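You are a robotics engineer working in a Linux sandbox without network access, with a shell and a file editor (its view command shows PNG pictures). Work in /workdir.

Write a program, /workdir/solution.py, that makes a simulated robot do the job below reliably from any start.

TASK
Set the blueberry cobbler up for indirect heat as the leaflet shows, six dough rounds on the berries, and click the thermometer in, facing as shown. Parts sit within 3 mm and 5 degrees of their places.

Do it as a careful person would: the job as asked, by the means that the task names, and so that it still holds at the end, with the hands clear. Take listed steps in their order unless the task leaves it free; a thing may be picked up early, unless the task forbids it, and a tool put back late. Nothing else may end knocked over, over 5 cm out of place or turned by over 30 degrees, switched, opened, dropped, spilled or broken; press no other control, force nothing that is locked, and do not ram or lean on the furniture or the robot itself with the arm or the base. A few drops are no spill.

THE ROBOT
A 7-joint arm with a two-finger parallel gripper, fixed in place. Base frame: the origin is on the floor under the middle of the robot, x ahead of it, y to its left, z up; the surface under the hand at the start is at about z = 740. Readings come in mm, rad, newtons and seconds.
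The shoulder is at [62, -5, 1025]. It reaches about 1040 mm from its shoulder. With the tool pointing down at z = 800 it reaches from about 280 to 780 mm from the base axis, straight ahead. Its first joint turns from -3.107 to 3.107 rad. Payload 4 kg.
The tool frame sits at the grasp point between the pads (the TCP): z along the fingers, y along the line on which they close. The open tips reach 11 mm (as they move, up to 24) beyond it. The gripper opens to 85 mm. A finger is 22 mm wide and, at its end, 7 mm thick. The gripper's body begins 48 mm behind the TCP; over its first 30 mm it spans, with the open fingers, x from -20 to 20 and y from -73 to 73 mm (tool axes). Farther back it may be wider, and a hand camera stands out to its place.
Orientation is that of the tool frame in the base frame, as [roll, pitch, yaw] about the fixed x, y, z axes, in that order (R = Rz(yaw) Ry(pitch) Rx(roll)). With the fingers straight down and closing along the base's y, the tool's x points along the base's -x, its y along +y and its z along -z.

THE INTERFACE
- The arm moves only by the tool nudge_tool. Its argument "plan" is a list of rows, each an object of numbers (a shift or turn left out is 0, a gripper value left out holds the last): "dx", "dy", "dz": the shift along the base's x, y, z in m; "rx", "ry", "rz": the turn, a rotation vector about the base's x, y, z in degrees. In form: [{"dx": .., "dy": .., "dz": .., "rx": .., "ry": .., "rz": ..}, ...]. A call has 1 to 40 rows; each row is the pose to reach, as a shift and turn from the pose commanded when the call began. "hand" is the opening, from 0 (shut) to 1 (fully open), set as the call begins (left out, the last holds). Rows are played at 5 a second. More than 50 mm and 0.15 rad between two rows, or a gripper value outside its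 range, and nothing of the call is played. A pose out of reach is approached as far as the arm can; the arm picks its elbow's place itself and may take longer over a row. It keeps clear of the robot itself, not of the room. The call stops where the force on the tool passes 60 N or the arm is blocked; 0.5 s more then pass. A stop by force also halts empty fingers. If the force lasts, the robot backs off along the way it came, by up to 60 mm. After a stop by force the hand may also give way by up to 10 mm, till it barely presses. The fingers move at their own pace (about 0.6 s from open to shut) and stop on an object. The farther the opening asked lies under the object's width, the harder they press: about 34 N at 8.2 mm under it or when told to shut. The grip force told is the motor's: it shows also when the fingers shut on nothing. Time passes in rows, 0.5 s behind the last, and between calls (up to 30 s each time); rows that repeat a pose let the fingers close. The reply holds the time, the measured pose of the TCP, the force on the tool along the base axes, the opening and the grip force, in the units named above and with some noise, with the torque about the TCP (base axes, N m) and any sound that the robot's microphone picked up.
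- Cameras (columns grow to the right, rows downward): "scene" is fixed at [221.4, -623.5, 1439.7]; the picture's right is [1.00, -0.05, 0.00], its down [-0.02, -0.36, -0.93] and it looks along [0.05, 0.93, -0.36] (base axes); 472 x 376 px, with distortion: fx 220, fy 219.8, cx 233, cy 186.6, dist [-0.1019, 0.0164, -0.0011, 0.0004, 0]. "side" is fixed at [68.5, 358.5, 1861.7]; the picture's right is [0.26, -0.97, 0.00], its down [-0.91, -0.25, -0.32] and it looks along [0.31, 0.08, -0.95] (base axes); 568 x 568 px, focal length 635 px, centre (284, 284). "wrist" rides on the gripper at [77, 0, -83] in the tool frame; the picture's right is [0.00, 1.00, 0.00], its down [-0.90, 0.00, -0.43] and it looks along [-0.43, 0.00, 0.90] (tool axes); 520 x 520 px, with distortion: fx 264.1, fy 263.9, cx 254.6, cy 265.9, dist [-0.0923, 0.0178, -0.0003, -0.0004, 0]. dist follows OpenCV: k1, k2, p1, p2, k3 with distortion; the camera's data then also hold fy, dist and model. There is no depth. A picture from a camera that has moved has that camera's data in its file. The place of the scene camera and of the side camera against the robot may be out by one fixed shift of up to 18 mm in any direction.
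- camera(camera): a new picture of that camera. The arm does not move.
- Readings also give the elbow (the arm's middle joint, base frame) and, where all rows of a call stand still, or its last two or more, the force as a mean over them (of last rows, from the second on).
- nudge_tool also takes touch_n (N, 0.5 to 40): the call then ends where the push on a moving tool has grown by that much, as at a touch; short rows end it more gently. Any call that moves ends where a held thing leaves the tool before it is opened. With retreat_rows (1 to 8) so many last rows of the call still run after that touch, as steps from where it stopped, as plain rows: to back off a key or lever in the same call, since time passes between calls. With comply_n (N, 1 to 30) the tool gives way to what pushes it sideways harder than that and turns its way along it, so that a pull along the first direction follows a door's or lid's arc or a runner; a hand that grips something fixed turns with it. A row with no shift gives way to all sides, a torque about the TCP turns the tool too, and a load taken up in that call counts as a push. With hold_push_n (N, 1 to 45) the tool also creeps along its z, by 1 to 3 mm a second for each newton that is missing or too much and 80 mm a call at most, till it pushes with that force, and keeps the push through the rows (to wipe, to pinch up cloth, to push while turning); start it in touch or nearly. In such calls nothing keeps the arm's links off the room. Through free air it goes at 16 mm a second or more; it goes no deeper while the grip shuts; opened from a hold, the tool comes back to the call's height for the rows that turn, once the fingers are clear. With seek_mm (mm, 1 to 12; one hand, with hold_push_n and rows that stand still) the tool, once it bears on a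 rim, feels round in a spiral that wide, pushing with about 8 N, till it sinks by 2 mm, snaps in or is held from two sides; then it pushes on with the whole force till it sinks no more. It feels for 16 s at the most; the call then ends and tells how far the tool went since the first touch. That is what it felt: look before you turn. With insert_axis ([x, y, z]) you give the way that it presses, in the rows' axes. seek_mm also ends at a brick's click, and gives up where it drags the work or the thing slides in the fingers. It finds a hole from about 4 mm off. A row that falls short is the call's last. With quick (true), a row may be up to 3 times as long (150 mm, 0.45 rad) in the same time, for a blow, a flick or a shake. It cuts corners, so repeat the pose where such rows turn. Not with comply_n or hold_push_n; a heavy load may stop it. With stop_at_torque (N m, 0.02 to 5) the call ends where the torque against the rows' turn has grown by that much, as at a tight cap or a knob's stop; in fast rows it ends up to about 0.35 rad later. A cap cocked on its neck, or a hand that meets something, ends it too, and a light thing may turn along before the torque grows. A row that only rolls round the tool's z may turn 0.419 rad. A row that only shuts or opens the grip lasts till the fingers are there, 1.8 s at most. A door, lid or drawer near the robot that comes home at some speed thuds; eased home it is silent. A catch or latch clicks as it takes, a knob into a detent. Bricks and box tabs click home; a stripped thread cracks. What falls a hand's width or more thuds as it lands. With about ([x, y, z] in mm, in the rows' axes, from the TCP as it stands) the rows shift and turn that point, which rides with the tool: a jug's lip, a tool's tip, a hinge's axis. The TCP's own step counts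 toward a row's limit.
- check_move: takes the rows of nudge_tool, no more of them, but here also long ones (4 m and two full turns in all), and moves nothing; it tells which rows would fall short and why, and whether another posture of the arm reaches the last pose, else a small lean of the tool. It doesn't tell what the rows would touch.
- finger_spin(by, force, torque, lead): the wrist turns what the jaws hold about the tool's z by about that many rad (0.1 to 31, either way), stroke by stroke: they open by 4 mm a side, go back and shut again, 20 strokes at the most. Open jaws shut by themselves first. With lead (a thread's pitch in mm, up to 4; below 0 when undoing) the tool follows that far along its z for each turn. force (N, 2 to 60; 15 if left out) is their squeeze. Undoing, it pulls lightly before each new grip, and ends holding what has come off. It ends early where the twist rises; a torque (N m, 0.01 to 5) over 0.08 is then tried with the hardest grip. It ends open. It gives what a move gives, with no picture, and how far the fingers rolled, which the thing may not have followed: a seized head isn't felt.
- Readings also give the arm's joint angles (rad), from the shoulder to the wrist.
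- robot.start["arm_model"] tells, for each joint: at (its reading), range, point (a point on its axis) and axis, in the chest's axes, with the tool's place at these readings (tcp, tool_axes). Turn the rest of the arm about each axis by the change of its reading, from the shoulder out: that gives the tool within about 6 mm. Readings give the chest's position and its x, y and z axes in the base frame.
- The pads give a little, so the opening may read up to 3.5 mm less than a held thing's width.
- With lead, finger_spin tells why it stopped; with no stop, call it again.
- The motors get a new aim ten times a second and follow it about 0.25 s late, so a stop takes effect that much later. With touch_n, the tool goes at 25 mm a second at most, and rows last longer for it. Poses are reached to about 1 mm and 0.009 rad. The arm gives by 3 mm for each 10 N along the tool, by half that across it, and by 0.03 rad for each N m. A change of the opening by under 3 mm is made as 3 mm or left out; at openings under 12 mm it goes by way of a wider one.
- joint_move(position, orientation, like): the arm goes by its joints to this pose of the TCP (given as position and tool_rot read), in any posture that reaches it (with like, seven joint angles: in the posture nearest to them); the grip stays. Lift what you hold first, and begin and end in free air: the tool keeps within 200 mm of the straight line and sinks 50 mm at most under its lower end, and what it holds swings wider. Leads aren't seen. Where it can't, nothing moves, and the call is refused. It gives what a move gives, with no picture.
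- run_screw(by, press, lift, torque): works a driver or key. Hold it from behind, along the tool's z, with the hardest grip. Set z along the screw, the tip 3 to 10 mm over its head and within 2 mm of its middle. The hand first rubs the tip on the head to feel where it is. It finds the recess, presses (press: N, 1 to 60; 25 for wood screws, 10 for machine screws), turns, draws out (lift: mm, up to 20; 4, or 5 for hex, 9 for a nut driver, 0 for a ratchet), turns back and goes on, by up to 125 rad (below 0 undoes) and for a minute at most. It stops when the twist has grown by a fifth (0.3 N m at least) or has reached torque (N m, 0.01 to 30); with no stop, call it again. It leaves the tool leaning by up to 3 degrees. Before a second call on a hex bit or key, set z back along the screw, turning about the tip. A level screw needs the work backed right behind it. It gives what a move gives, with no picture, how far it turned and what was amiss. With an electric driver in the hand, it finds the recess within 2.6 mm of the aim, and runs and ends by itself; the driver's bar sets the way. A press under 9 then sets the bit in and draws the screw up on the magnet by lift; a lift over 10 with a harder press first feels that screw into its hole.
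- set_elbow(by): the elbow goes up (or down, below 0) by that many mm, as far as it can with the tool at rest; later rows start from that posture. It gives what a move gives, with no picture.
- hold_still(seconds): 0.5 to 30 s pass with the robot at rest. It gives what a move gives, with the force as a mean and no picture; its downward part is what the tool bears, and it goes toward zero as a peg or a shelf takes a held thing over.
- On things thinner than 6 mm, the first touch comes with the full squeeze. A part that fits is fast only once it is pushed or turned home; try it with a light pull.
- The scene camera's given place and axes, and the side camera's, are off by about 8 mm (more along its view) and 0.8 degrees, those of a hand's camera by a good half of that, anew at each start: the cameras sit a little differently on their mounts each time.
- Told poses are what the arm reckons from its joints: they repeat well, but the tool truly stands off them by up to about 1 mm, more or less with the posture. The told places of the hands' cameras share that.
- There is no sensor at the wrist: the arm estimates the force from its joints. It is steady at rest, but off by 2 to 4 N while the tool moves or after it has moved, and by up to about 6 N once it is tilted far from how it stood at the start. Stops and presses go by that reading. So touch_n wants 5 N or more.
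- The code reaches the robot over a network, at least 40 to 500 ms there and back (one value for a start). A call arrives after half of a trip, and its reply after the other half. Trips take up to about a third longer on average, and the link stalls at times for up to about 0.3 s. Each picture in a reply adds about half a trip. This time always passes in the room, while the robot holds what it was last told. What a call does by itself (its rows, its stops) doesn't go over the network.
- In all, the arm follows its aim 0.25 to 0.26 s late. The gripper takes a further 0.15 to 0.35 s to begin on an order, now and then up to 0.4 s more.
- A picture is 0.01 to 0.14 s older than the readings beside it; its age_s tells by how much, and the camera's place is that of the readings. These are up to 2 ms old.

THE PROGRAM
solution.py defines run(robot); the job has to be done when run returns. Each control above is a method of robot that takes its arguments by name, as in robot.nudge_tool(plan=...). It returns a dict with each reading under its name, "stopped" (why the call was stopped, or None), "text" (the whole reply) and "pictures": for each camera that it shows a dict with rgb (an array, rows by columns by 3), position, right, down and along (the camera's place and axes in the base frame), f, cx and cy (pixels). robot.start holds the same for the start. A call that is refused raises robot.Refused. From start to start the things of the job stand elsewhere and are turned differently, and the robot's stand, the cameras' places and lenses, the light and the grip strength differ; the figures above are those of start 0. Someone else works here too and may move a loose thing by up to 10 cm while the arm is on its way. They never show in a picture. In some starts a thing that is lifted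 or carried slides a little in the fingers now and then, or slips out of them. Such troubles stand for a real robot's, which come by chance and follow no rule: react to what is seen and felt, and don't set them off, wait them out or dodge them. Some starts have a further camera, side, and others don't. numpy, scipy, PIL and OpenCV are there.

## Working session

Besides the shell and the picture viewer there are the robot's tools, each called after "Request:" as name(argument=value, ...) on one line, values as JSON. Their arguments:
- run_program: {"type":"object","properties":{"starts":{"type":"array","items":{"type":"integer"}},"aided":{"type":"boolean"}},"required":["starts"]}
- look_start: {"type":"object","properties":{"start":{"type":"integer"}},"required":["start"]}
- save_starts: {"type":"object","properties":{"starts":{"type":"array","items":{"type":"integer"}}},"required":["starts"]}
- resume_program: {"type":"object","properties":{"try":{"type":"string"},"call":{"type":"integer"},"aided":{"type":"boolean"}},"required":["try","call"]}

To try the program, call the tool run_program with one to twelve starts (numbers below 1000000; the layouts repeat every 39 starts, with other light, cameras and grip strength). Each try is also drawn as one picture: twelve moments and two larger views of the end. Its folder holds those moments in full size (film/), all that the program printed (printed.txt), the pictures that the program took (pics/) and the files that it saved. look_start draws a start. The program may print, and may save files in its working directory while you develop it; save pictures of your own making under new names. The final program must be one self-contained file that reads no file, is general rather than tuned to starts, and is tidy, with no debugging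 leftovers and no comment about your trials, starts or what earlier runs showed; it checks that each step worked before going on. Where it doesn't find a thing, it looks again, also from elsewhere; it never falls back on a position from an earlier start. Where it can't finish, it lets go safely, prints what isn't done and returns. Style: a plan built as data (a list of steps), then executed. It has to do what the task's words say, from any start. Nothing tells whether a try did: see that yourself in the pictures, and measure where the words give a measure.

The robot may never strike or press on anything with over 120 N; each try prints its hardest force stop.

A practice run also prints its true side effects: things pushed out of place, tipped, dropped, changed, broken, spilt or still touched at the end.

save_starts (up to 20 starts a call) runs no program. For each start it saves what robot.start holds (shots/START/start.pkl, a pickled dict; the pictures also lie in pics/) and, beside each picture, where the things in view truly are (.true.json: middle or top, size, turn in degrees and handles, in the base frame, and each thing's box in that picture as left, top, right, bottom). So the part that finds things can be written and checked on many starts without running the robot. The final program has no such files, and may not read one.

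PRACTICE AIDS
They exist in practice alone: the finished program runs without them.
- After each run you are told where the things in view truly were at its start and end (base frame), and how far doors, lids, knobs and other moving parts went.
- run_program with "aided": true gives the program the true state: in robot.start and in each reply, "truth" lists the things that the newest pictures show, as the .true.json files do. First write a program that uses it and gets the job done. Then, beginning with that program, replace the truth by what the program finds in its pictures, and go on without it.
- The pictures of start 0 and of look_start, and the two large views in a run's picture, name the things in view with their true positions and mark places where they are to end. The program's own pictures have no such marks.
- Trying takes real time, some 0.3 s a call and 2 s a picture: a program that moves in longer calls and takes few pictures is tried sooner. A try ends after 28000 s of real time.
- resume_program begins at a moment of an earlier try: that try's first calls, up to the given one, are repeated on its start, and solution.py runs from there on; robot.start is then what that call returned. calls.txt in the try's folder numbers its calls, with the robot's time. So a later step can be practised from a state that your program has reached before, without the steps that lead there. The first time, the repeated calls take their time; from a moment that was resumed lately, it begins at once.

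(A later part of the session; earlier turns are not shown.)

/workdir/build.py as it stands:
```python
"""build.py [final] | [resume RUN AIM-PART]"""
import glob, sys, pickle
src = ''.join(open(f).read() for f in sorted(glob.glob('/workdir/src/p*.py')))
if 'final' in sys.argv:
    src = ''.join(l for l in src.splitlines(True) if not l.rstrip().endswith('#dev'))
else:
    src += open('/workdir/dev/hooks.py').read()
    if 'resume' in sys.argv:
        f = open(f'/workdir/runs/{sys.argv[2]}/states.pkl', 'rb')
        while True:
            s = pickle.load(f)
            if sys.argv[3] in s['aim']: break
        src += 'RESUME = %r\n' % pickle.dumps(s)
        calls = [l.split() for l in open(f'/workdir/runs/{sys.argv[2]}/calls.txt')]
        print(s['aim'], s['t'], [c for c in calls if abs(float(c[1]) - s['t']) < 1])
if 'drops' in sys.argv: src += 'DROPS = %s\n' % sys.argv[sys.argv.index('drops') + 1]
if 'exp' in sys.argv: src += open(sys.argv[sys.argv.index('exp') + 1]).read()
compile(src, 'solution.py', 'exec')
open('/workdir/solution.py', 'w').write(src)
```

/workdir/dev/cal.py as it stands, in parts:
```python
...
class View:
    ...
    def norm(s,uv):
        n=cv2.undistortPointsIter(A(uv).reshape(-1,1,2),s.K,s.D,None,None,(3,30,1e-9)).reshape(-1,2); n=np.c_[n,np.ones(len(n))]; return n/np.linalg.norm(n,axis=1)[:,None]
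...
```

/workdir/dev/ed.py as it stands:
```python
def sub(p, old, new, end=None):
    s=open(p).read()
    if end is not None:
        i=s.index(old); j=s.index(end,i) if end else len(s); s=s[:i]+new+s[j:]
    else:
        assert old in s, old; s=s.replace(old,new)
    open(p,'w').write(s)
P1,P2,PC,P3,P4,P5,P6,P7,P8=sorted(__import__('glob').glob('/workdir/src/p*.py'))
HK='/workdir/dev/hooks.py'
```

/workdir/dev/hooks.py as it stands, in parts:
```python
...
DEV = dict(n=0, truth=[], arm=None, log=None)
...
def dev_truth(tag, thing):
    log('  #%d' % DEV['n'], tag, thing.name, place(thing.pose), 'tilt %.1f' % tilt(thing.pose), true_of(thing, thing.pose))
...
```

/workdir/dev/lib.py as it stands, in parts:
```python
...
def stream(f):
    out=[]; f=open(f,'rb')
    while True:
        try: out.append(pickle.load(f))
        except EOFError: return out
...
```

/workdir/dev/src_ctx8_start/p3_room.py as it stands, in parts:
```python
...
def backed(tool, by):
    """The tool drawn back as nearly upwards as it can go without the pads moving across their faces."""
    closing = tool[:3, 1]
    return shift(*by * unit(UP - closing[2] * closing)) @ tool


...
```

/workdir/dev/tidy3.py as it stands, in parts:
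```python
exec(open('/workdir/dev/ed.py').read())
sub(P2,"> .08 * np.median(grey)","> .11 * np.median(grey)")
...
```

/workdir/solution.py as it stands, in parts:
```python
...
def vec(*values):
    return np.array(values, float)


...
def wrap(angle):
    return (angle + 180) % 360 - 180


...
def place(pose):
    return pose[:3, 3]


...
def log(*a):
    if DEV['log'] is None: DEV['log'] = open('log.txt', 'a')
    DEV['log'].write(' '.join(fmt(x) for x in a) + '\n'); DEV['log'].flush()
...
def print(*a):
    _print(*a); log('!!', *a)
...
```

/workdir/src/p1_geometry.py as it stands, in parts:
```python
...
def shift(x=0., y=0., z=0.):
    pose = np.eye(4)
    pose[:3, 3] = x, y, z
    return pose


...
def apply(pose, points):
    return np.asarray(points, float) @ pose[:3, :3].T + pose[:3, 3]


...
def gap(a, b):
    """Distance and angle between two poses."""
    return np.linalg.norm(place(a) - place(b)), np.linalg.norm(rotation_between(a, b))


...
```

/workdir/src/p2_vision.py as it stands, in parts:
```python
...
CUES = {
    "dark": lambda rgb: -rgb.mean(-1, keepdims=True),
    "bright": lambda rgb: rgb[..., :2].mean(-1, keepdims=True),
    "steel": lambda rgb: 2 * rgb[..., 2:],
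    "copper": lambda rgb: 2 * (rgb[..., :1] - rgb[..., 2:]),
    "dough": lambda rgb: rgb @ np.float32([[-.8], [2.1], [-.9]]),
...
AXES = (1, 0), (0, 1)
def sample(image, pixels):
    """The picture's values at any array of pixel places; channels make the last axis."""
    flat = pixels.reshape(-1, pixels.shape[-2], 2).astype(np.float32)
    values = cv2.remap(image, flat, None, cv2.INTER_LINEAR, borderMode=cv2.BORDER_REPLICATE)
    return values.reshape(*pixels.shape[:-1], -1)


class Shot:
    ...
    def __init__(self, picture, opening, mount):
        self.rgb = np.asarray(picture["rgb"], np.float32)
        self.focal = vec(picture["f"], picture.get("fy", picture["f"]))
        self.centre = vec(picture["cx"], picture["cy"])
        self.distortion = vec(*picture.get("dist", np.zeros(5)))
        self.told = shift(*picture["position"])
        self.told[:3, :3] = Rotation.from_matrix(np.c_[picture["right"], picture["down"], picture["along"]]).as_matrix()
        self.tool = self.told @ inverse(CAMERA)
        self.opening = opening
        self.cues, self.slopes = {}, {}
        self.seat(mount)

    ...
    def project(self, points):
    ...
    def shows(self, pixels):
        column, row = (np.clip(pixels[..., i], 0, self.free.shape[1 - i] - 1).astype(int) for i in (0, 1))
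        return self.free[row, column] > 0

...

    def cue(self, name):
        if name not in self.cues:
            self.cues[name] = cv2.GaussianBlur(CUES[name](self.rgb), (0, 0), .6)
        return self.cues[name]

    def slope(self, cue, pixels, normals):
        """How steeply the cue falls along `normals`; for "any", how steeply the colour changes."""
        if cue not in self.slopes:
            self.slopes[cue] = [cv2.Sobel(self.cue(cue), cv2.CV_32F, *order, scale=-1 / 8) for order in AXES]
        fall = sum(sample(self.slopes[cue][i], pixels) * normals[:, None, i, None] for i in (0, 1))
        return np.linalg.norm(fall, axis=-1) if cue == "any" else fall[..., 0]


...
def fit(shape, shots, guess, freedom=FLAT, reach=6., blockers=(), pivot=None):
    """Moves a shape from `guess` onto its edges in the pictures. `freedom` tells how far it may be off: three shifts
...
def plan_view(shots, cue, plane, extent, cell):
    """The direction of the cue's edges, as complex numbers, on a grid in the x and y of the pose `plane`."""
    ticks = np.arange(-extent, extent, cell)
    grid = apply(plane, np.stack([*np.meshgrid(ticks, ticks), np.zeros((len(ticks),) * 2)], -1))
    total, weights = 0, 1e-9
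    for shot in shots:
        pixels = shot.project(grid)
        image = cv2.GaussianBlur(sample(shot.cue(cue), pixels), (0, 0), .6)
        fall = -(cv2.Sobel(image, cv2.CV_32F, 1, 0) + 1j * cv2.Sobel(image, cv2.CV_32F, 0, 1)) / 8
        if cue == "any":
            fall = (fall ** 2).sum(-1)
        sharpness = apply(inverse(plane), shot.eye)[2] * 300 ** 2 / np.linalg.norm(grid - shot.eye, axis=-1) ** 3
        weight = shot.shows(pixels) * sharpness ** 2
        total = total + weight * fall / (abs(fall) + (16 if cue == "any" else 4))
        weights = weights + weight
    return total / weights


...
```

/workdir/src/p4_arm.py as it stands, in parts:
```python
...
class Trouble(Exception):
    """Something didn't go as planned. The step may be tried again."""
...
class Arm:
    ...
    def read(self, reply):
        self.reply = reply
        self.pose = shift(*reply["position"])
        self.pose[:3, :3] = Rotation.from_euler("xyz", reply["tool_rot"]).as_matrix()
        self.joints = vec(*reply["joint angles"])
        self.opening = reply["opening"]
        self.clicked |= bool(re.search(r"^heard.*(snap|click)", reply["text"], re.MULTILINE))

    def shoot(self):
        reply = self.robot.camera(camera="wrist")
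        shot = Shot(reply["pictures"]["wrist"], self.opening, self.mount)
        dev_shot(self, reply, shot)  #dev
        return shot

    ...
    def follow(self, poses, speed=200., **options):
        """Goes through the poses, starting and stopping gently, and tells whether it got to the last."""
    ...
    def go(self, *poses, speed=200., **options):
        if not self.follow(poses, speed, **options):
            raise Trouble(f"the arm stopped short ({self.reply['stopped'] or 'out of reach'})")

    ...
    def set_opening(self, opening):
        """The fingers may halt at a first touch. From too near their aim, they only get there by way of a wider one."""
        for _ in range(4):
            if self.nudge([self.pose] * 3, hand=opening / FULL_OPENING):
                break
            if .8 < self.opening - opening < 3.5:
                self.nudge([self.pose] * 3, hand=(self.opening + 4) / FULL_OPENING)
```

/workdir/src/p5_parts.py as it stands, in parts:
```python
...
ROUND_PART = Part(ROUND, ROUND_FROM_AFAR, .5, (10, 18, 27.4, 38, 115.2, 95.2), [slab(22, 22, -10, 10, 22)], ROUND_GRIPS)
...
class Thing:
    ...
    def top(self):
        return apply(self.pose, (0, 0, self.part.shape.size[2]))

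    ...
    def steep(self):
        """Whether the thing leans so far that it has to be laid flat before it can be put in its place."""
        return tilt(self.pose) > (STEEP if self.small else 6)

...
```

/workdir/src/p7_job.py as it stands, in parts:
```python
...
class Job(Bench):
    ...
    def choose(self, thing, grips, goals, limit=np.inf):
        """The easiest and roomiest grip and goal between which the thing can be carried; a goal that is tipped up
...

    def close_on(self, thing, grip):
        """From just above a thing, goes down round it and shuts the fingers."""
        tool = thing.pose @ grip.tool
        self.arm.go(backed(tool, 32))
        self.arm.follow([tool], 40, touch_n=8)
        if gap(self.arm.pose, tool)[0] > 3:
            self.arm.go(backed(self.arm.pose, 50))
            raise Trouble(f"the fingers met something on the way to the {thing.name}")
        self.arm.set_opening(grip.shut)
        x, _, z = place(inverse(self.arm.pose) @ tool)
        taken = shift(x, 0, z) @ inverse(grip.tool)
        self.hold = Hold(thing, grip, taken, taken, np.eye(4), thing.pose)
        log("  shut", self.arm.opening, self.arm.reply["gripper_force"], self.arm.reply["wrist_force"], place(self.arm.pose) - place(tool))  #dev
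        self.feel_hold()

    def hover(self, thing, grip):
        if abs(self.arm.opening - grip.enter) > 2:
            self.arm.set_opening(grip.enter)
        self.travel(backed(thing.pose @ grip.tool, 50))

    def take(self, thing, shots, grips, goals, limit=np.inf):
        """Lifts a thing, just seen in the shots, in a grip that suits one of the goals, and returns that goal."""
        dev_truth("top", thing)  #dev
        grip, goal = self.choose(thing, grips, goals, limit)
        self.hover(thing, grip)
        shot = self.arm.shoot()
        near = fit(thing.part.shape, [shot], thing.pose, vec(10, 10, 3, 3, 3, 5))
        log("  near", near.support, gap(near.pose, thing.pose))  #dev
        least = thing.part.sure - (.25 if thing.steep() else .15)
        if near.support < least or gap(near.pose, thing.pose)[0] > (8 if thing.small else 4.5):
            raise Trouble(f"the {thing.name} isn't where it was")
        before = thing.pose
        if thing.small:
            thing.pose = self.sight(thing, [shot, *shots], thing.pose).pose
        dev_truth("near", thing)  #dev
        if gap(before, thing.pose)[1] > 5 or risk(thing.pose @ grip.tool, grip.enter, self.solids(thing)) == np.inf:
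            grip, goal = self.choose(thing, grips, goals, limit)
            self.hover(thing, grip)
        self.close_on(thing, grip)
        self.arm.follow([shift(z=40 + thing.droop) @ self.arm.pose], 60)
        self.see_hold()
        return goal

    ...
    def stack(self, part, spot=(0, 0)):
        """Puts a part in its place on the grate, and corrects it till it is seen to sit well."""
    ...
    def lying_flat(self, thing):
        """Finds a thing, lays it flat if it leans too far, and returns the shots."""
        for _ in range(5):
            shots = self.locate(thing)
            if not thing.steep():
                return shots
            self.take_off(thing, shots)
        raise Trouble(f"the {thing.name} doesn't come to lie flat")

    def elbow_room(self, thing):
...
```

```bash
cd /workdir && python3 dev/rep.py 048 2>&1 | grep -v "^  rounds" | cut -c1-190
```

```text
##### 048_start83 == None t 680.50
trivet in the shield  nudge 132.50 stopped in row 6: the held thing left the tool; th ()  (248.26 1.24) (-2.10 -2.10 -2.00) 30.00 0.00
trivet in the shield  lost 30.00 0.00
trivet in the shield  !! Trouble with the trivet in the shield: the trivet isn't in the fingers.
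trivet in the shield  nudge 152.40 stopped in row 7: the force on the tool changed by ()  (2.77 0.45) (-3.50 -1.40 -0.10) 54.80 0.00
trivet in the shield  lost 30.00 0.00
trivet in the shield  !! Trouble with the trivet in the shield: the trivet isn't in the fingers.
dish on the trivet t  nudge 222.60 stopped in row 6: the held thing left the tool; th ()  (12.03 0.52) (-2.20 -2.70 0.10) 0.00 35.50
dish on the trivet t  lost 0.00 35.50
dish on the trivet t  !! Trouble with the dish on the trivet: the dish isn't in the fingers.
back middle dough rou nudge 456.80 stopped in row 11: the held thing left the tool; t ()  (31.19 5.56) (-3.30 -2.60 -0.80) 41.60 1.70
thermometer clicked i grip thermometer lean 50 (0 1.62)
  snap -3.30 -5.10 10.50) 14.10 45.2
  END shi 0.0 z767 a0 | tri 1.0 z776 a0 | dis 1.4 z817 a0 | rou 1.4 z835 | rou 1.0 z835 | rou 1.4 z835 | rou 2.8 z835 | rou 1.4 z835 | rou 1.4 z835 | the 1.1 z798 a0
##### 048_start84 == None t 725.80
dish on the trivet t  nudge 191.20 stopped in row 10: the force on the tool changed b ()  (5.81 0.64) (0.50 -1.40 -0.40) 4.00 28.70
dish on the trivet t  #26 sits dish (0 0) 0.97 miss 2.38 [ 0.7 -2.1] err [-0.4 -0.2  1.1] yaw 0.1 truetilt 0
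front middle dough ro #37 down 0.45 -2.21
back left dough round nudge 508.90 stopped in row 1: the held thing left the tool; th ()  (199.24 7.45) (0.10 0.40 0.10) 41.60 0.70
thermometer clicked i #71 hold (1.00 True [-0.2  0.3  0.4] [ -0.2   0.4 -14. ]) 46.00 31.60 err [2.6 2.3 0.7] yaw -14.5 truetilt 91
thermometer clicked i grip thermometer lean 50 (0 1.57)
  snap -2.70 0.60 13.40) 14.10 32.3
  END shi 0.1 z767 a0 | tri 0.1 z776 a0 | dis 0.1 z817 a0 | rou 1.9 z835 | rou 0.8 z835 | rou 0.5 z835 | rou 1.3 z835 | rou 0.5 z835 | rou 1.0 z835 | the 0.6 z798 a0
##### 048_start85     seek dough round (0.82 0.80 0.68)
  END shi 257.6 z750 a-89 | tri 384.6 z755 a59 | dis 391.1 z766 a-2 | rou 217.0 z758 | rou 354.1 z750 | rou 227.1 z756 TILT19 | rou 124.7 z758 | rou 116.2 z758 | rou 150.2 z758 | the 354.2 z
##### 048_start86 == None t 614.40
ing the grate and the joint_move refused [ 175.2  430.1 1132.2] [ 1.3  0.   0.   1.7  0.   1.  -0. ]
trivet in the shield  #18 hold (0.70 False [1.  0.1 0.7] [-0.1  0.2 -0. ]) 47.90 34.80 err [ 0.8 -0.3  4.2] yaw 0.3 truetilt 0
trivet in the shield  nudge 116.70 stopped in row 4: the force on the tool changed by ()  (8.34 0.36) (-2.00 0.00 0.80) 47.90 35.30
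thermometer clicked i grip thermometer lean 50 (0 1.59)
thermometer clicked i #71 hold (0.74 True [ 0.4 -0.1 -1.7] [ 0.1 -0.2 -6.2]) 45.50 34.40 err [ 0.8 -0.7  0.5] yaw 87.9 truetilt 7
thermometer clicked i #72 hold (0.64 True [ 0.6 -0.1 -2.7] [ 0.3 -3.5 -6.6]) 45.50 35.10 err [ 1.9  0.  -0.3] yaw -9.5 truetilt 1
  snap -2.20 -1.60 9.00) 14.00 35.1
  END shi 0.2 z767 a-1 | tri 1.3 z776 a-1 | dis 0.2 z817 a0 | rou 0.6 z835 | rou 0.6 z835 | rou 0.5 z835 | rou 0.5 z835 | rou 1.8 z835 | rou 1.7 z835 | the 0.7 z798 a0
##### 048_start87 == None t 517.60
heat shield on the gr #12 hold (0.93 False [ 0.2  0.2 -0.3] [-4.8  2.5 -0.7]) 3.10 28.70 err [ 4.2 -1.6 -5. ] yaw -2.0 truetilt 2
heat shield on the gr #13 hold (0.89 False [0.9 0.2 0. ] [-4.6 -1.7 -0.6]) 3.10 28.50 err [ 3.6 -0.6 -4.9] yaw -1.2 truetilt 2
dish on the trivet t  #25 sits dish (0 0) 0.81 miss 2.17 [ 0.6 -2.1] err [ 0.5 -2.  -0.4] yaw -0.4 truetilt 0
ok over the six round #64 sits dough round (0 -28) 0.97 miss 2.27 [ 0.4 -0.7] err [-0.5 -1.5 -0.4] yaw 0.0 truetilt 0
thermometer clicked i grip thermometer lean 42 (0.20 1.54)
  snap -2.00 -1.40 16.00) 14.00 33.0
  END shi 0.2 z767 a0 | tri 1.2 z776 a0 | dis 1.1 z817 a1 | rou 0.8 z835 | rou 0.3 z835 | rou 1.3 z835 | rou 0.8 z835 | rou 1.5 z835 | rou 1.2 z835 | the 1.8 z798 a1
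##### 048_start88 == None t 835.50
dish on the trivet t  #25 sits dish (0 0) 0.80 miss 3.48 [ 1.2 -3.3] err [ 0.8 -1.7  0.3] yaw -0.1 truetilt 0
front right dough rou lost 42.00 0.00
front right dough rou !! Trouble with the front right dough round: the dough round isn't in the fingers.
back middle dough rou nudge 460.70 stopped in row 6: the held thing left the tool; th ()  (0.82 0.00) (1.10 -2.60 -0.70) 41.60 1.00
back left dough round nudge 504.30 stopped in row 6: the held thing left the tool; th ()  (0.76 0.00) (0.10 -1.50 -2.50) 41.60 0.00
back left dough round lost 41.60 0.00
back left dough round !! Trouble with the back left dough round: the dough round isn't in the fingers.
back right dough roun #81 down 0.66 -1.81
back right dough roun #82 sits dough round (56 28) 0.90 miss 2.93 [ 1.  -2.8] err [ 0.3 -1.5  0.3] yaw 0.0 truetilt 0
back right dough roun grip dough round lean 45 (0.45 1.87)
thermometer clicked i #99 hold (0.66 True [-0.3 -0.1  1.7] [-0.  -0.3  5.8]) 45.60 36.50 err [-0.4 -2.9  2.5] yaw 81.9 truetilt 6
thermometer clicked i #100 hold (0.65 True [ 0.1 -0.1  3.2] [0.1 0.5 5.5]) 45.60 36.20 err [ 0.7 -3.2  1.5] yaw 32.0 truetilt 2
thermometer clicked i tip [ 0.1 -0.7 -1.1] 0.93
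thermometer clicked i #101 hold (0.67 True [0.3 0.  3.8] [0.1 1.4 5.4]) 45.60 36.90 err [ 0.2 -3.5  1.9] yaw 19.4 truetilt 2
thermometer clicked i #102 hold (0.69 True [0.9 0.1 2.1] [0.  2.6 4.8]) 45.60 36.70 err [ 0.6 -1.2  0.4] yaw 48.2 truetilt 4
  snap -1.40 -2.00 13.30) 14.10 36.1
  END shi 0.0 z767 a0 | tri 1.4 z776 a0 | dis 1.0 z817 a0 | rou 0.0 z835 | rou 1.4 z835 | rou 1.4 z835 | rou 0.0 z835 | rou 1.0 z835 | rou 1.4 z835 | the 0.5 z798 a0
##### 048_start89 == None t 635.70
dish on the trivet t  #26 sits dish (0 0) 0.88 miss 2.81 [-2.5  1.1] err [-1.1  0.5  0.6] yaw -0.3 truetilt 0
back middle dough rou nudge 377.20 stopped in row 12: the held thing left the tool; t ()  (0.51 0.14) (0.30 -0.70 -0.80) 41.60 0.10
back middle dough rou lost 41.60 0.10
back middle dough rou !! Trouble with the back middle dough round: the dough round isn't in the fingers.
back middle dough rou #60 sits dough round (0 -28) 0.95 miss 3.65 [-1.   3.2] err [-0.9  0.2  0.6] yaw 0.0 truetilt 0
ok over the six round grip dough round lean 35 (0.35 2.11)
ok over the six round nudge 534.30 stopped in row 3: the held thing left the tool; th ()  (0.68 0.53) (0.80 -0.10 2.10) 42.00 0.80
thermometer clicked i grip thermometer lean 42 (0.20 1.60)
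  snap 0.20 -0.50 13.90) 14.00 38.7
  END shi 1.0 z767 a0 | tri 1.3 z776 a0 | dis 1.0 z817 a0 | rou 0.6 z835 | rou 1.3 z835 | rou 0.6 z835 | rou 1.3 z835 | rou 1.3 z835 | rou 0.5 z835 | the 1.2 z798 a0
##### 048_start90 == None t 754.60
back middle dough rou nudge 389.90 stopped in row 8: the held thing left the tool; th ()  (99.90 20.37) (0.90 -0.30 -0.10) 41.60 0.10
back middle dough rou lost 41.60 0.10
back middle dough rou !! Trouble with the back middle dough round: the dough round isn't in the fingers.
thermometer clicked i #72 hold (0.88 True [ 1.4  0.2 -0.7] [ -0.4 -20.8  -2.3]) 46.00 36.80 err [-1.   0.2  4.8] yaw -2.1 truetilt 91
thermometer clicked i grip thermometer lean 50 (0 1.60)
  snap 1.40 -0.40 18.30) 14.00 37.1
  END shi 1.1 z767 a-1 | tri 0.3 z776 a0 | dis 1.0 z817 a0 | rou 1.4 z835 | rou 0.6 z835 | rou 0.5 z835 | rou 1.3 z835 | rou 1.4 z835 | rou 1.9 z835 | the 0.4 z798 a0
##### 048_start91 == None t 628.40
trivet in the shield  #18 hold (0.80 False [0.8 0.3 0.8] [0.7 0.6 0.1]) 48.10 35.70 err [-0.4  0.1  3.9] yaw 0.0 truetilt 0
trivet in the shield  nudge 126.50 stopped in row 4: the force on the tool changed by ()  (6.93 0.24) (1.30 1.30 0.80) 48.10 35.70
dish on the trivet t  nudge 171.70 stopped in row 7: the force on the tool changed by ()  (5.52 0.44) (0.50 2.10 -2.60) 4.00 32.20
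dish on the trivet t  #25 sits dish (0 0) 0.92 miss 2.27 [-0.8 -2.1] err [-0.3  0.3  1.1] yaw -0.0 truetilt 0
front middle dough ro nudge 252.20 stopped in row 10: the held thing left the tool; t ()  (54.67 15.21) (-0.60 0.70 -0.60) 40.30 0.10
front middle dough ro lost 40.30 0.10
front middle dough ro !! Trouble with the front middle dough round: the dough round isn't in the fingers.
thermometer clicked i grip thermometer lean 42 (0.20 1.69)
  snap 0.00 1.50 16.20) 14.10 36.0
  END shi 0.3 z767 a0 | tri 1.3 z776 a0 | dis 0.7 z817 a0 | rou 0.5 z835 | rou 0.8 z835 | rou 1.9 z835 | rou 1.4 z835 | rou 1.4 z835 | rou 0.6 z835 | the 1.9 z798 a0
##### 048_start92 == None t 593.80
dish on the trivet t  #23 hold (0.60 False [1.4 0.3 4.1] [-1.3  0.1  0.2]) 4.60 27.60 err [ 0.8  1.4 -4.2] yaw -0.1 truetilt 2
dish on the trivet t  #24 hold (0.70 False [1.3 0.  3.8] [-5.2  0.1 -0.1]) 5.30 28.40 err [ 0.9  1.3 -3.7] yaw -0.3 truetilt 5
dish on the trivet t  nudge 167.30 stopped in row 6: the force on the tool changed by ()  (3.37 0.30) (2.70 -1.80 -4.00) 4.20 26.70
thermometer clicked i grip thermometer lean 50 (0 1.62)
  snap -0.90 0.80 20.20) 14.10 29.8
  END shi 0.3 z767 a0 | tri 0.7 z776 a0 | dis 0.3 z817 a0 | rou 0.6 z835 | rou 0.9 z835 | rou 2.0 z835 | rou 1.4 z835 | rou 0.5 z835 | rou 0.6 z835 | the 0.4 z798 a0
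##### 048_start93 == None t 589.30
thermometer clicked i !! Trouble with the thermometer clicked in, facing the front: the fingers met something on the way to the thermometer.
thermometer clicked i grip thermometer lean 42 (0.20 1.65)
thermometer clicked i #66 hold (0.82 True [-0.3 -0.3 -0. ] [0.1 1.  3.5]) 46.00 43.70 err [ 1.1  0.9 -0.3] yaw 0.5 truetilt 91
thermometer clicked i #67 hold (0.80 True [-0.3 -0.3 -0.8] [0.1 0.8 2.5]) 46.00 44.10 err [1.8 0.3 0.2] yaw -76.7 truetilt 1
  snap -2.60 -2.00 16.30) 14.10 43.9
  END shi 0.5 z767 a0 | tri 1.1 z776 a0 | dis 0.5 z817 a0 | rou 0.5 z835 | rou 0.5 z835 | rou 1.8 z835 | rou 1.2 z835 | rou 1.1 z835 | rou 0.4 z835 | the 0.9 z798 a1
##### 048_start94 == None t 751.20
heat shield on the gr #13 hold (0.92 False [-2.2 -0.4  2.3] [1.2 1.7 0.4]) 3.20 36.00 err [ 0.6 -0.1 -3.2] yaw -0.2 truetilt 1
front middle dough ro #37 sits dough round (0 -28) 1.00 miss 2.23 [ 0.1 -0.5] err [-0.7  1.5  0.2] yaw 0.0 truetilt 0
ok over the six round #68 sits dough round (56 28) 0.93 miss 2.26 [0.3 1.1] err [-0.1  0.6  0.2] yaw 0.0 truetilt 0
thermometer clicked i grip thermometer lean 50 (0 1.58)
  snap 1.30 1.80 10.30) 14.00 39.9
  END shi 1.1 z767 a0 | tri 1.6 z776 a0 | dis 1.4 z817 a0 | rou 1.1 z835 | rou 0.8 z835 | rou 2.0 z835 | rou 1.3 z835 | rou 1.5 z835 | rou 1.7 z835 | the 1.3 z798 a0
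```

```bash
cd /workdir && grep -n "\.cue(\|\.slope(\|\.cues\|\.slopes" src/*.py dev/hooks.py && cat > dev/tidy4.py <<'EOF'
exec(open('/workdir/dev/ed.py').read())
sub(P2,"        self.cues, self.slopes = {}, {}\n","")
sub(P2,'''    def cue(self, name):
''','''    def cue(self, name):
        return cv2.GaussianBlur(CUES[name](self.rgb), (0, 0), .6)

    @lru_cache(10)
    def falls(self, cue):
        image = self.cue(cue)
        return [cv2.Sobel(image, cv2.CV_32F, *order, scale=-1 / 8) for order in AXES]

    def slope(self, cue, pixels, normals):
        """How steeply the cue falls along `normals`; for "any", how steeply the colour changes."""
        fall = sum(sample(image, pixels) * normals[:, None, i, None] for i, image in enumerate(self.falls(cue)))
''',end="        return np.linalg.norm(fall, axis=-1) if cue")
sub(P2,'''    grid = apply(plane, np.stack([*np.meshgrid(ticks, ticks), np.zeros((len(ticks),) * 2)], -1))
    total, weights = 0, 1e-9
    for shot in shots:
        pixels = shot.project(grid)
''','''    grid = apply(plane, np.stack([*np.meshgrid(ticks, ticks), np.zeros((len(ticks),) * 2)], -1))
    total, weights = 0, 1e-9
    for shot in shots:
        pixels = np.vstack([np.float32(shot.project(rows)) for rows in np.array_split(grid, 16)])
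''')
sub(P2,"        weight = shot.shows(pixels) * sharpness ** 2\n","        weight = shot.shows(pixels) * np.float32(sharpness) ** 2\n")
EOF
python3 dev/tidy4.py && python3 build.py && python3 dev/t83.py 048_start85
```

```text
src/p2_vision.py:41:        self.cues, self.slopes = {}, {}
src/p2_vision.py:86:        if name not in self.cues:
src/p2_vision.py:87:            self.cues[name] = cv2.GaussianBlur(CUES[name](self.rgb), (0, 0), .6)
src/p2_vision.py:88:        return self.cues[name]
src/p2_vision.py:92:        if cue not in self.slopes:
src/p2_vision.py:93:            self.slopes[cue] = [cv2.Sobel(self.cue(cue), cv2.CV_32F, *order, scale=-1 / 8) for order in AXES]
src/p2_vision.py:94:        fall = sum(sample(self.slopes[cue][i], pixels) * normals[:, None, i, None] for i in (0, 1))
src/p2_vision.py:251:    strength = shot.slope(edges.cue, pixels[:, None] + normals[:, None] * (steps + half)[..., None], normals)
src/p2_vision.py:253:        other = shot.slope(edges.cue, pixels[:, None] + normals[:, None] * (steps - half)[..., None], -normals)
src/p2_vision.py:304:        image = cv2.GaussianBlur(sample(shot.cue(cue), pixels), (0, 0), .6)
imports rss 100 peak 100 t 0.7
shots rss 134 peak 134 t 0.7
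mount rss 151 peak 200 t 2.7
[-0.12, 0.29, 2.01, -0.17, 0.75, 0.07]
leaflet[ 396.9 -587.5  741.9] rss 157 peak 161 t 3.2
heat shield[ 652.1 -386.9  739.7] rss 165 peak 202 t 4.5
dish[  55.5 -241.8  739.7] rss 171 peak 209 t 5.5
trivet[  39.1 -567.1  739.7] rss 190 peak 215 t 6.6
dough round[ 496.9 -284.6  757.7] rss 211 peak 278 t 9.4
dough round[ 762.9 -228.6  749.7] rss 207 peak 260 t 10.4
dough round[ 404.9 -285.4  757.7] rss 206 peak 256 t 11.3
dough round[ 457.7 -184.6  757.7] rss 203 peak 253 t 12.4
dough round[ 300.1 -179.1  756.5] rss 203 peak 253 t 13.4
thermometer[ 570.3 -181.2  747.4] rss 204 peak 251 t 16.3
dough round[ 311.4 -254.5  757.7] rss 204 peak 270 t 17.2
block[ 634.2 -224.6  739.7] rss 203 peak 256 t 18.8
board[ 404.1 -249.9  739.7] rss 203 peak 233 t 19.5
```

```bash
cd /workdir; python3 dev/t80.py 048 | cut -c1-170; sed -n '/^== the thermometer/,/^== the last/p' runs/048_start93/log.txt | cut -c1-170 | head -24; grep -E "sits dough round \((-56|56) -?28" runs/048_start83/log.txt | cut -c1-150; sed -n '/^== the trivet/,/^== the dish/p' runs/048_start83/log.txt | cut -c1-170 | head -32
```

```text
048_start83 [-0.41  0.23] shield [ 0.31 -0.01] [ 0.   -0.11] dish [ 0.76 -0.56] [-1.01  0.88] trivet [ 0.86 -1.04] [-0.01  0.89]
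048_start84 [ 0.11 -0.03] shield [-0.05  0.43] [-0.14  0.01] dish [-0.08 -0.49] [-0.14  0.01] trivet [ 0.57 -0.47] [-0.14  0.01]
048_start86 [0.61 0.32] shield [-0.4   0.32] [ 0.   -0.32] dish [0.24 0.54] [ 0.   -0.32] trivet [0.16 0.3 ] [-1.02  0.66]
048_start87 [1.07 0.15] shield [0.08 0.33] [-0.03  0.34] dish [ 0.26 -0.06] [-1.03  0.44] trivet [ 0.09 -0.22] [0.06 1.34]
048_start88 [0.76 0.51] shield [0.68 0.38] [0. 0.] dish [ 1.04 -0.05] [-0. -1.] trivet [ 0.12 -0.69] [1. 1.]
048_start89 [ 0.34 -0.19] shield [ 0.24 -0.28] [-1.    0.25] dish [ 0.29 -0.15] [-1.    0.25] trivet [ 0.81 -0.52] [-1.01 -0.75]
048_start90 [-0.32  0.01] shield [ 0.43 -0.17] [-1.03  0.16] dish [1.1  0.34] [0.96 0.27] trivet [ 0.4  -0.15] [-0.03  0.22]
048_start91 [ 0.95 -0.06] shield [-0.54  0.35] [-0.03  0.37] dish [0.17 0.46] [ 0.01 -0.63] trivet [ 0.47 -0.3 ] [-0.08  1.37]
048_start92 [-0.02 -0.3 ] shield [ 0.78 -0.53] [-0.03  0.23] dish [1.19 0.1 ] [-0.03  0.23] trivet [ 1.33 -0.19] [ 0.02 -0.76]
048_start93 [-1.61  0.29] shield [0.7 0.2] [0.01 0.59] dish [ 0.69 -0.15] [0.01 0.59] trivet [ 2.28 -0.31] [-0.99  0.63]
048_start94 [-1.37 -0.04] shield [ 0.14 -0.1 ] [-0.84 -0.81] dish [ 0.9  -0.36] [-0.13 -1.52] trivet [ 1.55 -0.46] [-1.56 -0.11]
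shield 11 meas err mean [0.21, 0.08] sd [0.41, 0.31] true mean [-0.28, 0.06] sd [0.42, 0.37] max 1.2
dish 11 meas err mean [0.6, -0.03] sd [0.42, 0.35] true mean [-0.21, -0.07] sd [0.57, 0.69] max 1.5
trivet 11 meas err mean [0.78, -0.37] sd [0.66, 0.32] true mean [-0.34, 0.41] sd [0.69, 0.72] max 1.6
round 66 meas err mean [0.23, -0.26] sd [0.55, 0.49] true mean [-0.03, 0.39] sd [0.83, 0.77] max 2.3
== the thermometer clicked in, facing the front t 462.00
    seek thermometer (0.94 0.88 0.88 0.88 0.88 0.88)
  #59 top thermometer [ 614.7 -228.3  747.1] tilt 1.0 err [ 0.2 -0.5 -0.6] yaw 0.6 truetilt 91
  #59 top thermometer [ 614.7 -228.3  747.1] tilt 1.0 err [ 0.2 -0.5 -0.6] yaw 0.6 truetilt 91
  way 20.00
  grip thermometer lean 0 (0.18 0.31)
  near 0.88 (1.70 0.55)
  #60 near thermometer [ 614.6 -228.4  747.1] tilt 1.0 err [ 0.2 -0.5 -0.6] yaw 0.5 truetilt 91
    nudge 490.20 stopped in row 8: the force on the tool changed by ()  (8.00 0.77) (1.50 -1.40 -0.10) 59.60 0.30
!! Trouble with the thermometer clicked in, facing the front: the fingers met something on the way to the thermometer.
    seek thermometer (0.90 0.89 0.89 0.89 0.67 0.55)
    seek thermometer (0.92 0.92 0.92 0.92 0.92 0.90)
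  #64 top thermometer [ 607.2 -258.2  747.1] tilt 1.0 err [ 1.1 -0.5 -0.6] yaw 0.6 truetilt 91
  way 20.00
  grip thermometer lean 42 (0.20 1.65)
  near 0.94 (1.66 2.03)
  #65 near thermometer [ 607.1 -258.1  747.1] tilt 1.0 err [ 0.   0.1 -0.6] yaw -3.1 truetilt 91
  shut 46.00 43.80 (0.30 0.00 1.40) [-0.1  0.1 -0.1]
  #66 hold (0.82 True [-0.3 -0.3 -0. ] [0.1 1.  3.5]) 46.00 43.70 err [ 1.1  0.9 -0.3] yaw 0.5 truetilt 91
  way 13.86
  #67 hold (0.80 True [-0.3 -0.3 -0.8] [0.1 0.8 2.5]) 46.00 44.10 err [1.8 0.3 0.2] yaw -76.7 truetilt 1
  socket 0.62 [0.4 0.6 0. ] False
    nudge 540.70 stopped in row 10: the force on the tool changed b ()  (4.17 0.33) (-3.00 -2.10 -0.20) 46.00 44.80
  touch [-0.1  0.5  4.1] (-3.00 -2.10 -0.20)
  #46 sits dough round (-56 -28) 0.95 miss 1.63 [0.6 1.5] err [-0.4  0.3 -0.1] yaw 0.0 truetilt 0
  #52 sits dough round (56 -28) 0.89 miss 0.79 [ 0.8 -0.1] err [-0.2 -0.4 -0.1] yaw 0.0 truetilt 0
  #63 sits dough round (-56 28) 0.86 miss 0.60 [-0.2  0.4] err [-0.4 -0.4 -0.1] yaw 0.0 truetilt 0
  #68 sits dough round (56 28) 0.86 miss 1.38 [1.1 0.9] err [-0.   0.2 -0.1] yaw 0.0 truetilt 0
== the trivet in the shield t 103.40
    seek trivet (0.98 0.98 0.98 0.63 0.59 0.52)
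  #15 top trivet [522.   54.7 739.7] tilt 0.0 err [-0.  -0.3 -0.3] yaw -0.0 truetilt 0
  way 20.00
  grip trivet lean 0 (0.00 0.08)
  near 0.86 (0.38 0.31)
  #16 near trivet [522.   54.7 739.7] tilt 0.0 err [-0.  -0.3 -0.3] yaw -0.0 truetilt 0
  shut 48.10 44.60 (-1.70 -1.00 -0.80) [-0.3 -0.1  0.4]
  #17 hold (0.84 False [ 0.3 -0.2  0.8] [0.1 0.7 0. ]) 48.10 44.30 err [-0.3 -0.3 -1.3] yaw -0.0 truetilt 0
  way 20.00
    nudge 132.50 stopped in row 6: the held thing left the tool; th ()  (248.26 1.24) (-2.10 -2.10 -2.00) 30.00 0.00
  lost 30.00 0.00
!! Trouble with the trivet in the shield: the trivet isn't in the fingers.
    seek trivet (0.99 0.98 0.85 0.85 0.81 0.79)
    seek trivet (0.98 0.98 0.97 0.73 0.71 0.70)
  #19 top trivet [517.7 104.9 739.7] tilt 0.0 err [-0.3 -1.1 -0.3] yaw -0.4 truetilt 0
  way 20.00
  grip trivet lean 0 (0.00 0.08)
  near 0.88 (0.29 0.11)
  #20 near trivet [517.7 104.9 739.7] tilt 0.0 err [-0.3 -1.1 -0.3] yaw -0.4 truetilt 0
    nudge 152.40 stopped in row 7: the force on the tool changed by ()  (2.77 0.45) (-3.50 -1.40 -0.10) 54.80 0.00
  shut 30.00 0.00 (-3.10 -1.40 -2.60) [0.8 1.4 2.7]
  lost 30.00 0.00
!! Trouble with the trivet in the shield: the trivet isn't in the fingers.
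    seek trivet (0.98 0.98 0.75 0.75 0.73 0.69)
    seek trivet (0.98 0.98 0.98 0.72 0.69 0.68)
  #22 top trivet [525.1  24.6 739.7] tilt 0.0 err [-0.9 -0.4 -0.3] yaw 0.1 truetilt 0
  way 20.00
  grip trivet lean 0 (0.00 0.08)
  near 0.85 (0.50 0.15)
  #23 near trivet [525.1  24.6 739.7] tilt 0.0 err [-0.9 -0.4 -0.3] yaw 0.1 truetilt 0
  shut 48.10 45.30 (-2.90 -2.60 -0.20) [-0.2  0.4 -0.2]
```

```bash
cd /workdir && cat > dev/t84.py <<'EOF'
"""when were things moved by the someone else: between which shots, and how near was the hand"""
exec(open('/workdir/dev/lib.py').read())
for d in sorted(glob.glob('/workdir/runs/0[234]*')):
    if not os.path.exists(d+'/shots.pkl') or not os.path.exists(d+'/log.txt'): continue
    if 'DROPS = {"' in open(d+'/solution.py').read(): continue
    D=stream(d+'/shots.pkl'); last={}
    for a,b in zip(D,D[1:]):
        if abs(a['opening']-b['opening'])>60 and 0: continue
        for t in a['truth']:
            if t['centre'][2]>772 or not any(k in t['name'] for k in ('round','shield','trivet','dish','thermo','block','board','grate')): continue
            same=[u for u in b['truth'] if u['name']==t['name']]
            if any(np.linalg.norm(vec(*u['centre'])-t['centre'])<6 for u in same): continue
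            for u in same:
                dist=np.linalg.norm(vec(*u['centre'])-t['centre'])
                if dist<110 and abs(wrap(u['yaw']-t['yaw']))<2 and abs(u['centre'][2]-t['centre'][2])<10 and not any(np.linalg.norm(vec(*u['centre'])-w['centre'])<6 for w in a['truth']):
                    print(d[14:],t['name'],'#%d'%a['n'],'t %.0f-%.0f'%(a['t'],b['t']),'by %.0f'%dist,'dz',u['centre'][2]-t['centre'][2],'hand before',(place(a['tool'])-t['centre']).round(),'after',(place(b['tool'])-t['centre']).round())
EOF
python3 dev/t84.py
```

```text
020_start35 wire trivet #15 t 98-102 by 55 dz 0.0 hand before [-59. -15. 171.] after [ 0.  1. 78.]
031_start11 blueberry dish #23 t 173-180 by 77 dz 0.0 hand before [-40.  47. 181.] after [ 10. -76.  78.]
033_start7 heat shield #17 t 86-92 by 66 dz 0.0 hand before [-52.  33. 165.] after [-79.  -2.  69.]
033_start8 wire trivet #15 t 104-109 by 79 dz 0.0 hand before [-62. -14. 170.] after [-2. -1. 78.]
036_start17 heat shield #12 t 70-79 by 71 dz 0.0 hand before [-50.  35. 164.] after [-76.  20.  70.]
038_start31 wire trivet #16 t 119-126 by 52 dz 0.0 hand before [-0.  1. 79.] after [ -8.  62. 170.]
043_start32 dough round #66 t 441-449 by 57 dz 0.0 hand before [-24.  82. 105.] after [-3.  2. 74.]
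043_start32 dough round #67 t 449-451 by 38 dz 0.0 hand before [ 42. -33.  74.] after [-11. -33. 106.]
045_start60 heat shield #10 t 59-64 by 54 dz 0.0 hand before [-106.  -17.  138.] after [-73.  87.  71.]
045_start66 heat shield #10 t 68-76 by 66 dz 0.0 hand before [-46. -80. 147.] after [ -1. -80.  70.]
048_start83 wire trivet #20 t 148-161 by 81 dz 0.0 hand before [-0. -1. 78.] after [-60. -14. 169.]
048_start84 dough round #36 t 270-307 by 45 dz 0.0 hand before [-17.  92.  72.] after [  27. -135.  100.]
048_start93 grate thermometer #60 t 486-496 by 31 dz 0.0 hand before [ 6. 15. 67.] after [-73. -18. 101.]
```

```bash
cd /workdir && cat > dev/tidy5.py <<'EOF'
exec(open('/workdir/dev/ed.py').read())
sub(P7,'''    def close_on(self, thing, grip):
''','''    def go_down(self, thing, tool):
        self.arm.follow([tool], 40, touch_n=8)
        if gap(self.arm.pose, tool)[0] > 3:
            self.arm.go(backed(self.arm.pose, 50))
            raise Trouble(f"the fingers met something on the way to the {thing.name}")

    def close_on(self, thing, grip):
        """From just above a thing, goes down round it and shuts the fingers."""
        tool = thing.pose @ grip.tool
        self.go_down(thing, tool)
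''',end="        self.arm.set_opening(grip.shut)")
sub(P7,'''    def take(self, thing, shots, grips, goals, limit=np.inf):
''','''    def check_there(self, thing, leeway):
        """Makes sure that a thing hasn't been moved while the hand was on its way, and returns the shot."""
        shot = self.arm.shoot()
        near = fit(thing.part.shape, [shot], thing.pose, vec(10, 10, 3, 3, 3, 5))
        log("  #%d there" % DEV["n"], thing.name, leeway, near.support, gap(near.pose, thing.pose))  #dev
        if near.support < thing.part.sure - leeway or gap(near.pose, thing.pose)[0] > (8 if thing.small else 4.5):
            self.arm.go(backed(self.arm.pose, 30))
            raise Trouble(f"the {thing.name} isn't where it was")
        return shot

    def take(self, thing, shots, grips, goals, limit=np.inf):
        """Lifts a thing, just seen in the shots, in a grip that suits one of the goals, and returns that goal."""
        dev_truth("top", thing)  #dev
        grip, goal = self.choose(thing, grips, goals, limit)
        self.hover(thing, grip)
        shot = self.check_there(thing, .25 if thing.steep() else .15)
''',end="        before = thing.pose\n        if thing.small:")
sub(P7,'''        self.close_on(thing, grip)
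        self.arm.follow([shift(z=40''','''        if not thing.steep():
            self.go_down(thing, backed(thing.pose @ grip.tool, 14 if thing.small else 22))
            self.check_there(thing, .2)
        self.close_on(thing, grip)
        self.arm.follow([shift(z=40''')
EOF
python3 dev/tidy5.py && python3 build.py && sed -n '/def go_down/,/def feel_hold/p' src/p7_job.py; grep -h -E "^  near " runs/04[3-8]*/log.txt | awk '{print $2}' | sort -n | head -12 | tr '\n' ' '; grep -B3 -A3 "isn't where it was" runs/04[3-8]*/log.txt | grep -E "near|top " | cut -c1-170
```

```text
    def go_down(self, thing, tool):
        self.arm.follow([tool], 40, touch_n=8)
        if gap(self.arm.pose, tool)[0] > 3:
            self.arm.go(backed(self.arm.pose, 50))
            raise Trouble(f"the fingers met something on the way to the {thing.name}")

    def close_on(self, thing, grip):
        """From just above a thing, goes down round it and shuts the fingers."""
        tool = thing.pose @ grip.tool
        self.go_down(thing, tool)
        self.arm.set_opening(grip.shut)
        x, _, z = place(inverse(self.arm.pose) @ tool)
        taken = shift(x, 0, z) @ inverse(grip.tool)
        self.hold = Hold(thing, grip, taken, taken, np.eye(4), thing.pose)
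        log("  shut", self.arm.opening, self.arm.reply["gripper_force"], self.arm.reply["wrist_force"], place(self.arm.pose) - place(tool))  #dev
        self.feel_hold()

    def hover(self, thing, grip):
        if abs(self.arm.opening - grip.enter) > 2:
            self.arm.set_opening(grip.enter)
        self.travel(backed(thing.pose @ grip.tool, 50))

    def check_there(self, thing, leeway):
        """Makes sure that a thing hasn't been moved while the hand was on its way, and returns the shot."""
        shot = self.arm.shoot()
        near = fit(thing.part.shape, [shot], thing.pose, vec(10, 10, 3, 3, 3, 5))
        log("  #%d there" % DEV["n"], thing.name, leeway, near.support, gap(near.pose, thing.pose))  #dev
        if near.support < thing.part.sure - leeway or gap(near.pose, thing.pose)[0] > (8 if thing.small else 4.5):
            self.arm.go(backed(self.arm.pose, 30))
            raise Trouble(f"the {thing.name} isn't where it was")
        return shot

    def take(self, thing, shots, grips, goals, limit=np.inf):
        """Lifts a thing, just seen in the shots, in a grip that suits one of the goals, and returns that goal."""
        dev_truth("top", thing)  #dev
        grip, goal = self.choose(thing, grips, goals, limit)
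        self.hover(thing, grip)
        shot = self.check_there(thing, .25 if thing.steep() else .15)
        before = thing.pose
        if thing.small:
            thing.pose = self.sight(thing, [shot, *shots], thing.pose).pose
        dev_truth("near", thing)  #dev
        if gap(before, thing.pose)[1] > 5 or risk(thing.pose @ grip.tool, grip.enter, self.solids(thing)) == np.inf:
            grip, goal = self.choose(thing, grips, goals, limit)
            self.hover(thing, grip)
        if not thing.steep():
            self.go_down(thing, backed(thing.pose @ grip.tool, 14 if thing.small else 22))
            self.check_there(thing, .2)
        self.close_on(thing, grip)
        self.arm.follow([shift(z=40 + thing.droop) @ self.arm.pose], 60)
        self.see_hold()
        return goal

    def feel_hold(self):
0.00 0.11 0.28 0.30 0.32 0.33 0.34 0.34 0.34 0.35 0.35 0.35 runs/043_start32/log.txt-  near 0.11 (0.98 0.18)
runs/043_start32/log.txt-  #71 top dough round [ 518.7 -240.5  758.2] tilt 0.0 err [-1.3 -0.5  0.2] yaw 0.0 truetilt 0
runs/043_start37/log.txt-  near 0.00 (0.30 0.00)
runs/043_start37/log.txt-  #37 top dough round [ 327.2 -376.5  749.5] tilt 0.0 err [-0.8 -0.5 -0.5] yaw 0.0 truetilt 0
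runs/043_start64/log.txt-  near 0.34 (0.70 1.32)
runs/043_start64/log.txt-  #40 top dough round [ 418.  -239.2  762.2] tilt 90.0 err [-1.  -0.2  0.2] yaw 0.0 truetilt 90
runs/043_start64/log.txt-  near 0.33 (0.42 0.88)
runs/043_start64/log.txt-  #43 top dough round [ 418.2 -239.2  762.3] tilt 90.0 err [-0.8 -0.2  0.3] yaw 0.0 truetilt 90
runs/043_start64/log.txt-  near 0.32 (0.97 0.78)
runs/043_start64/log.txt-  #46 top dough round [ 418.1 -239.2  762.2] tilt 90.0 err [-0.9 -0.2  0.2] yaw 0.0 truetilt 90
runs/043_start64/log.txt-  near 0.35 (0.66 0.46)
runs/043_start64/log.txt-  #49 top dough round [ 418.  -239.1  761.7] tilt 90.0 err [-1.  -0.1 -0.3] yaw 0.0 truetilt 90
runs/043_start64/log.txt-  near 0.34 (1.54 0.62)
runs/043_start64/log.txt-  #52 top dough round [ 418.1 -239.2  762.2] tilt 90.0 err [-0.9 -0.2  0.2] yaw 0.0 truetilt 90
runs/043_start64/log.txt-  near 0.35 (0.85 0.90)
runs/043_start64/log.txt-  #55 top dough round [ 418.1 -239.2  762.4] tilt 89.9 err [-0.9 -0.2  0.4] yaw 0.0 truetilt 90
runs/043_start64/log.txt-  near 0.34 (0.62 1.10)
runs/045_start60/log.txt-  near 0.28 (1.95 0.23)
runs/045_start60/log.txt-  #13 top heat shield [1000.3   96.6  739.3] tilt 0.0 err [ 0.3 -0.4 -0.7] yaw -0.3 truetilt 0
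runs/045_start66/log.txt-  near 0.49 (2.87 0.89)
runs/045_start66/log.txt-  #13 top heat shield [554.1 763.2 739. ] tilt 0.0 err [ 0.1 -0.8 -1. ] yaw -0.2 truetilt 0
runs/046_start69/log.txt-  near 0.35 (5.49 1.25)
runs/046_start69/log.txt-  #20 top heat shield [ 690.9 -446.2  761.5] tilt 8.7 err [-0.6  0.8 -0.6] yaw -0.3 truetilt 9
```

```bash
cd /workdir && cat > dev/t85.py <<'EOF'
import glob,re,numpy as np
E={}
for f in sorted(glob.glob('/workdir/runs/03[1-9]*/log.txt')+glob.glob('/workdir/runs/04*/log.txt')):
    L=open(f).read().splitlines(); top=None
    for l,n in zip(L,L[1:]):
        m=re.match(r'  #\d+ top (.*?) \[.*tilt (\S+) ',l)
        if m: top=m[1],float(m[2])
        if l.startswith('  near ') and top: E.setdefault((top[0],top[1]>(40 if top[0][:2] in('do','th') else 6),n.startswith('!!')),[]).append((float(l.split()[1]),f[14:25]))
for k,v in sorted(E.items()):
    v.sort(); print(k,len(v),'median',v[len(v)//2][0],*['%.2f %s'%x for x in v[:4]],'max',v[-1][0])
EOF
python3 dev/t85.py
```

```text
('dish', False, False) 135 median 0.82 0.69 033_start14 0.71 039_start23 0.72 040_start23 0.73 033_start7/ max 0.88
('dish', False, True) 6 median 0.14 0.01 031_start11 0.09 038_start25 0.12 038_start25 0.14 038_start25 max 0.15
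('dish', True, False) 3 median 0.78 0.75 039_start19 0.78 040_start27 0.81 039_start15 max 0.81
('dough round', False, False) 541 median 0.81 0.35 031_start9/ 0.42 031_start5/ 0.44 040_start23 0.47 039_start32 max 1.0
('dough round', False, True) 5 median 0.03 0.00 033_start14 0.00 043_start37 0.03 031_start5/ 0.09 038_start29 max 0.11
('dough round', True, False) 24 median 0.68 0.30 045_start60 0.52 040_start23 0.54 046_start69 0.56 046_start72 max 0.87
('dough round', True, True) 7 median 0.34 0.32 043_start64 0.33 043_start64 0.34 043_start64 0.34 043_start64 max 0.35
('heat shield', False, False) 104 median 0.9 0.77 040_start23 0.78 043_start62 0.79 039_start23 0.79 040_start27 max 0.99
('heat shield', False, True) 6 median 0.38 0.02 036_start17 0.03 033_start7/ 0.28 045_start60 0.38 031_start10 max 0.87
('heat shield', True, False) 6 median 0.89 0.82 040_start27 0.84 046_start72 0.85 039_start23 0.89 039_start15 max 0.92
('heat shield', True, True) 1 median 0.35 0.35 046_start69 max 0.35
('thermometer', False, False) 115 median 0.96 0.75 033_start10 0.77 033_start14 0.77 048_start92 0.80 046_start70 max 1.0
('trivet', False, False) 122 median 0.89 0.72 044_start53 0.75 038_start26 0.76 048_start89 0.77 044_start53 max 0.96
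('trivet', False, True) 2 median 0.28 0.11 040_start27 0.28 033_start8/ max 0.28
('trivet', True, False) 10 median 0.89 0.82 039_start23 0.86 040_start23 0.88 039_start19 0.89 040_start23 max 0.97
```

```bash
cd /workdir && cat > dev/tidy6.py <<'EOF'
exec(open('/workdir/dev/ed.py').read())
sub(P7,"def check_there(self, thing, leeway):","def check_there(self, thing):")
sub(P7,'''thing.name, leeway, near.support''','''thing.name, round(self.arm.pose[2, 3] - thing.pose[2, 3]), near.support''')
sub(P7,'''        if near.support < thing.part.sure - leeway or gap(near.pose, thing.pose)[0] > (8 if thing.small else 4.5):
''','''        least = .25 if thing.part is ROUND_PART else .53
        if near.support < least or gap(near.pose, thing.pose)[0] > (8 if thing.small else 4.5):
''')
sub(P7,"self.check_there(thing, .25 if thing.steep() else .15)","self.check_there(thing)")
sub(P7,"self.check_there(thing, .2)","self.check_there(thing)")
EOF
python3 dev/tidy6.py && python3 build.py
```

```text
(no output)
```

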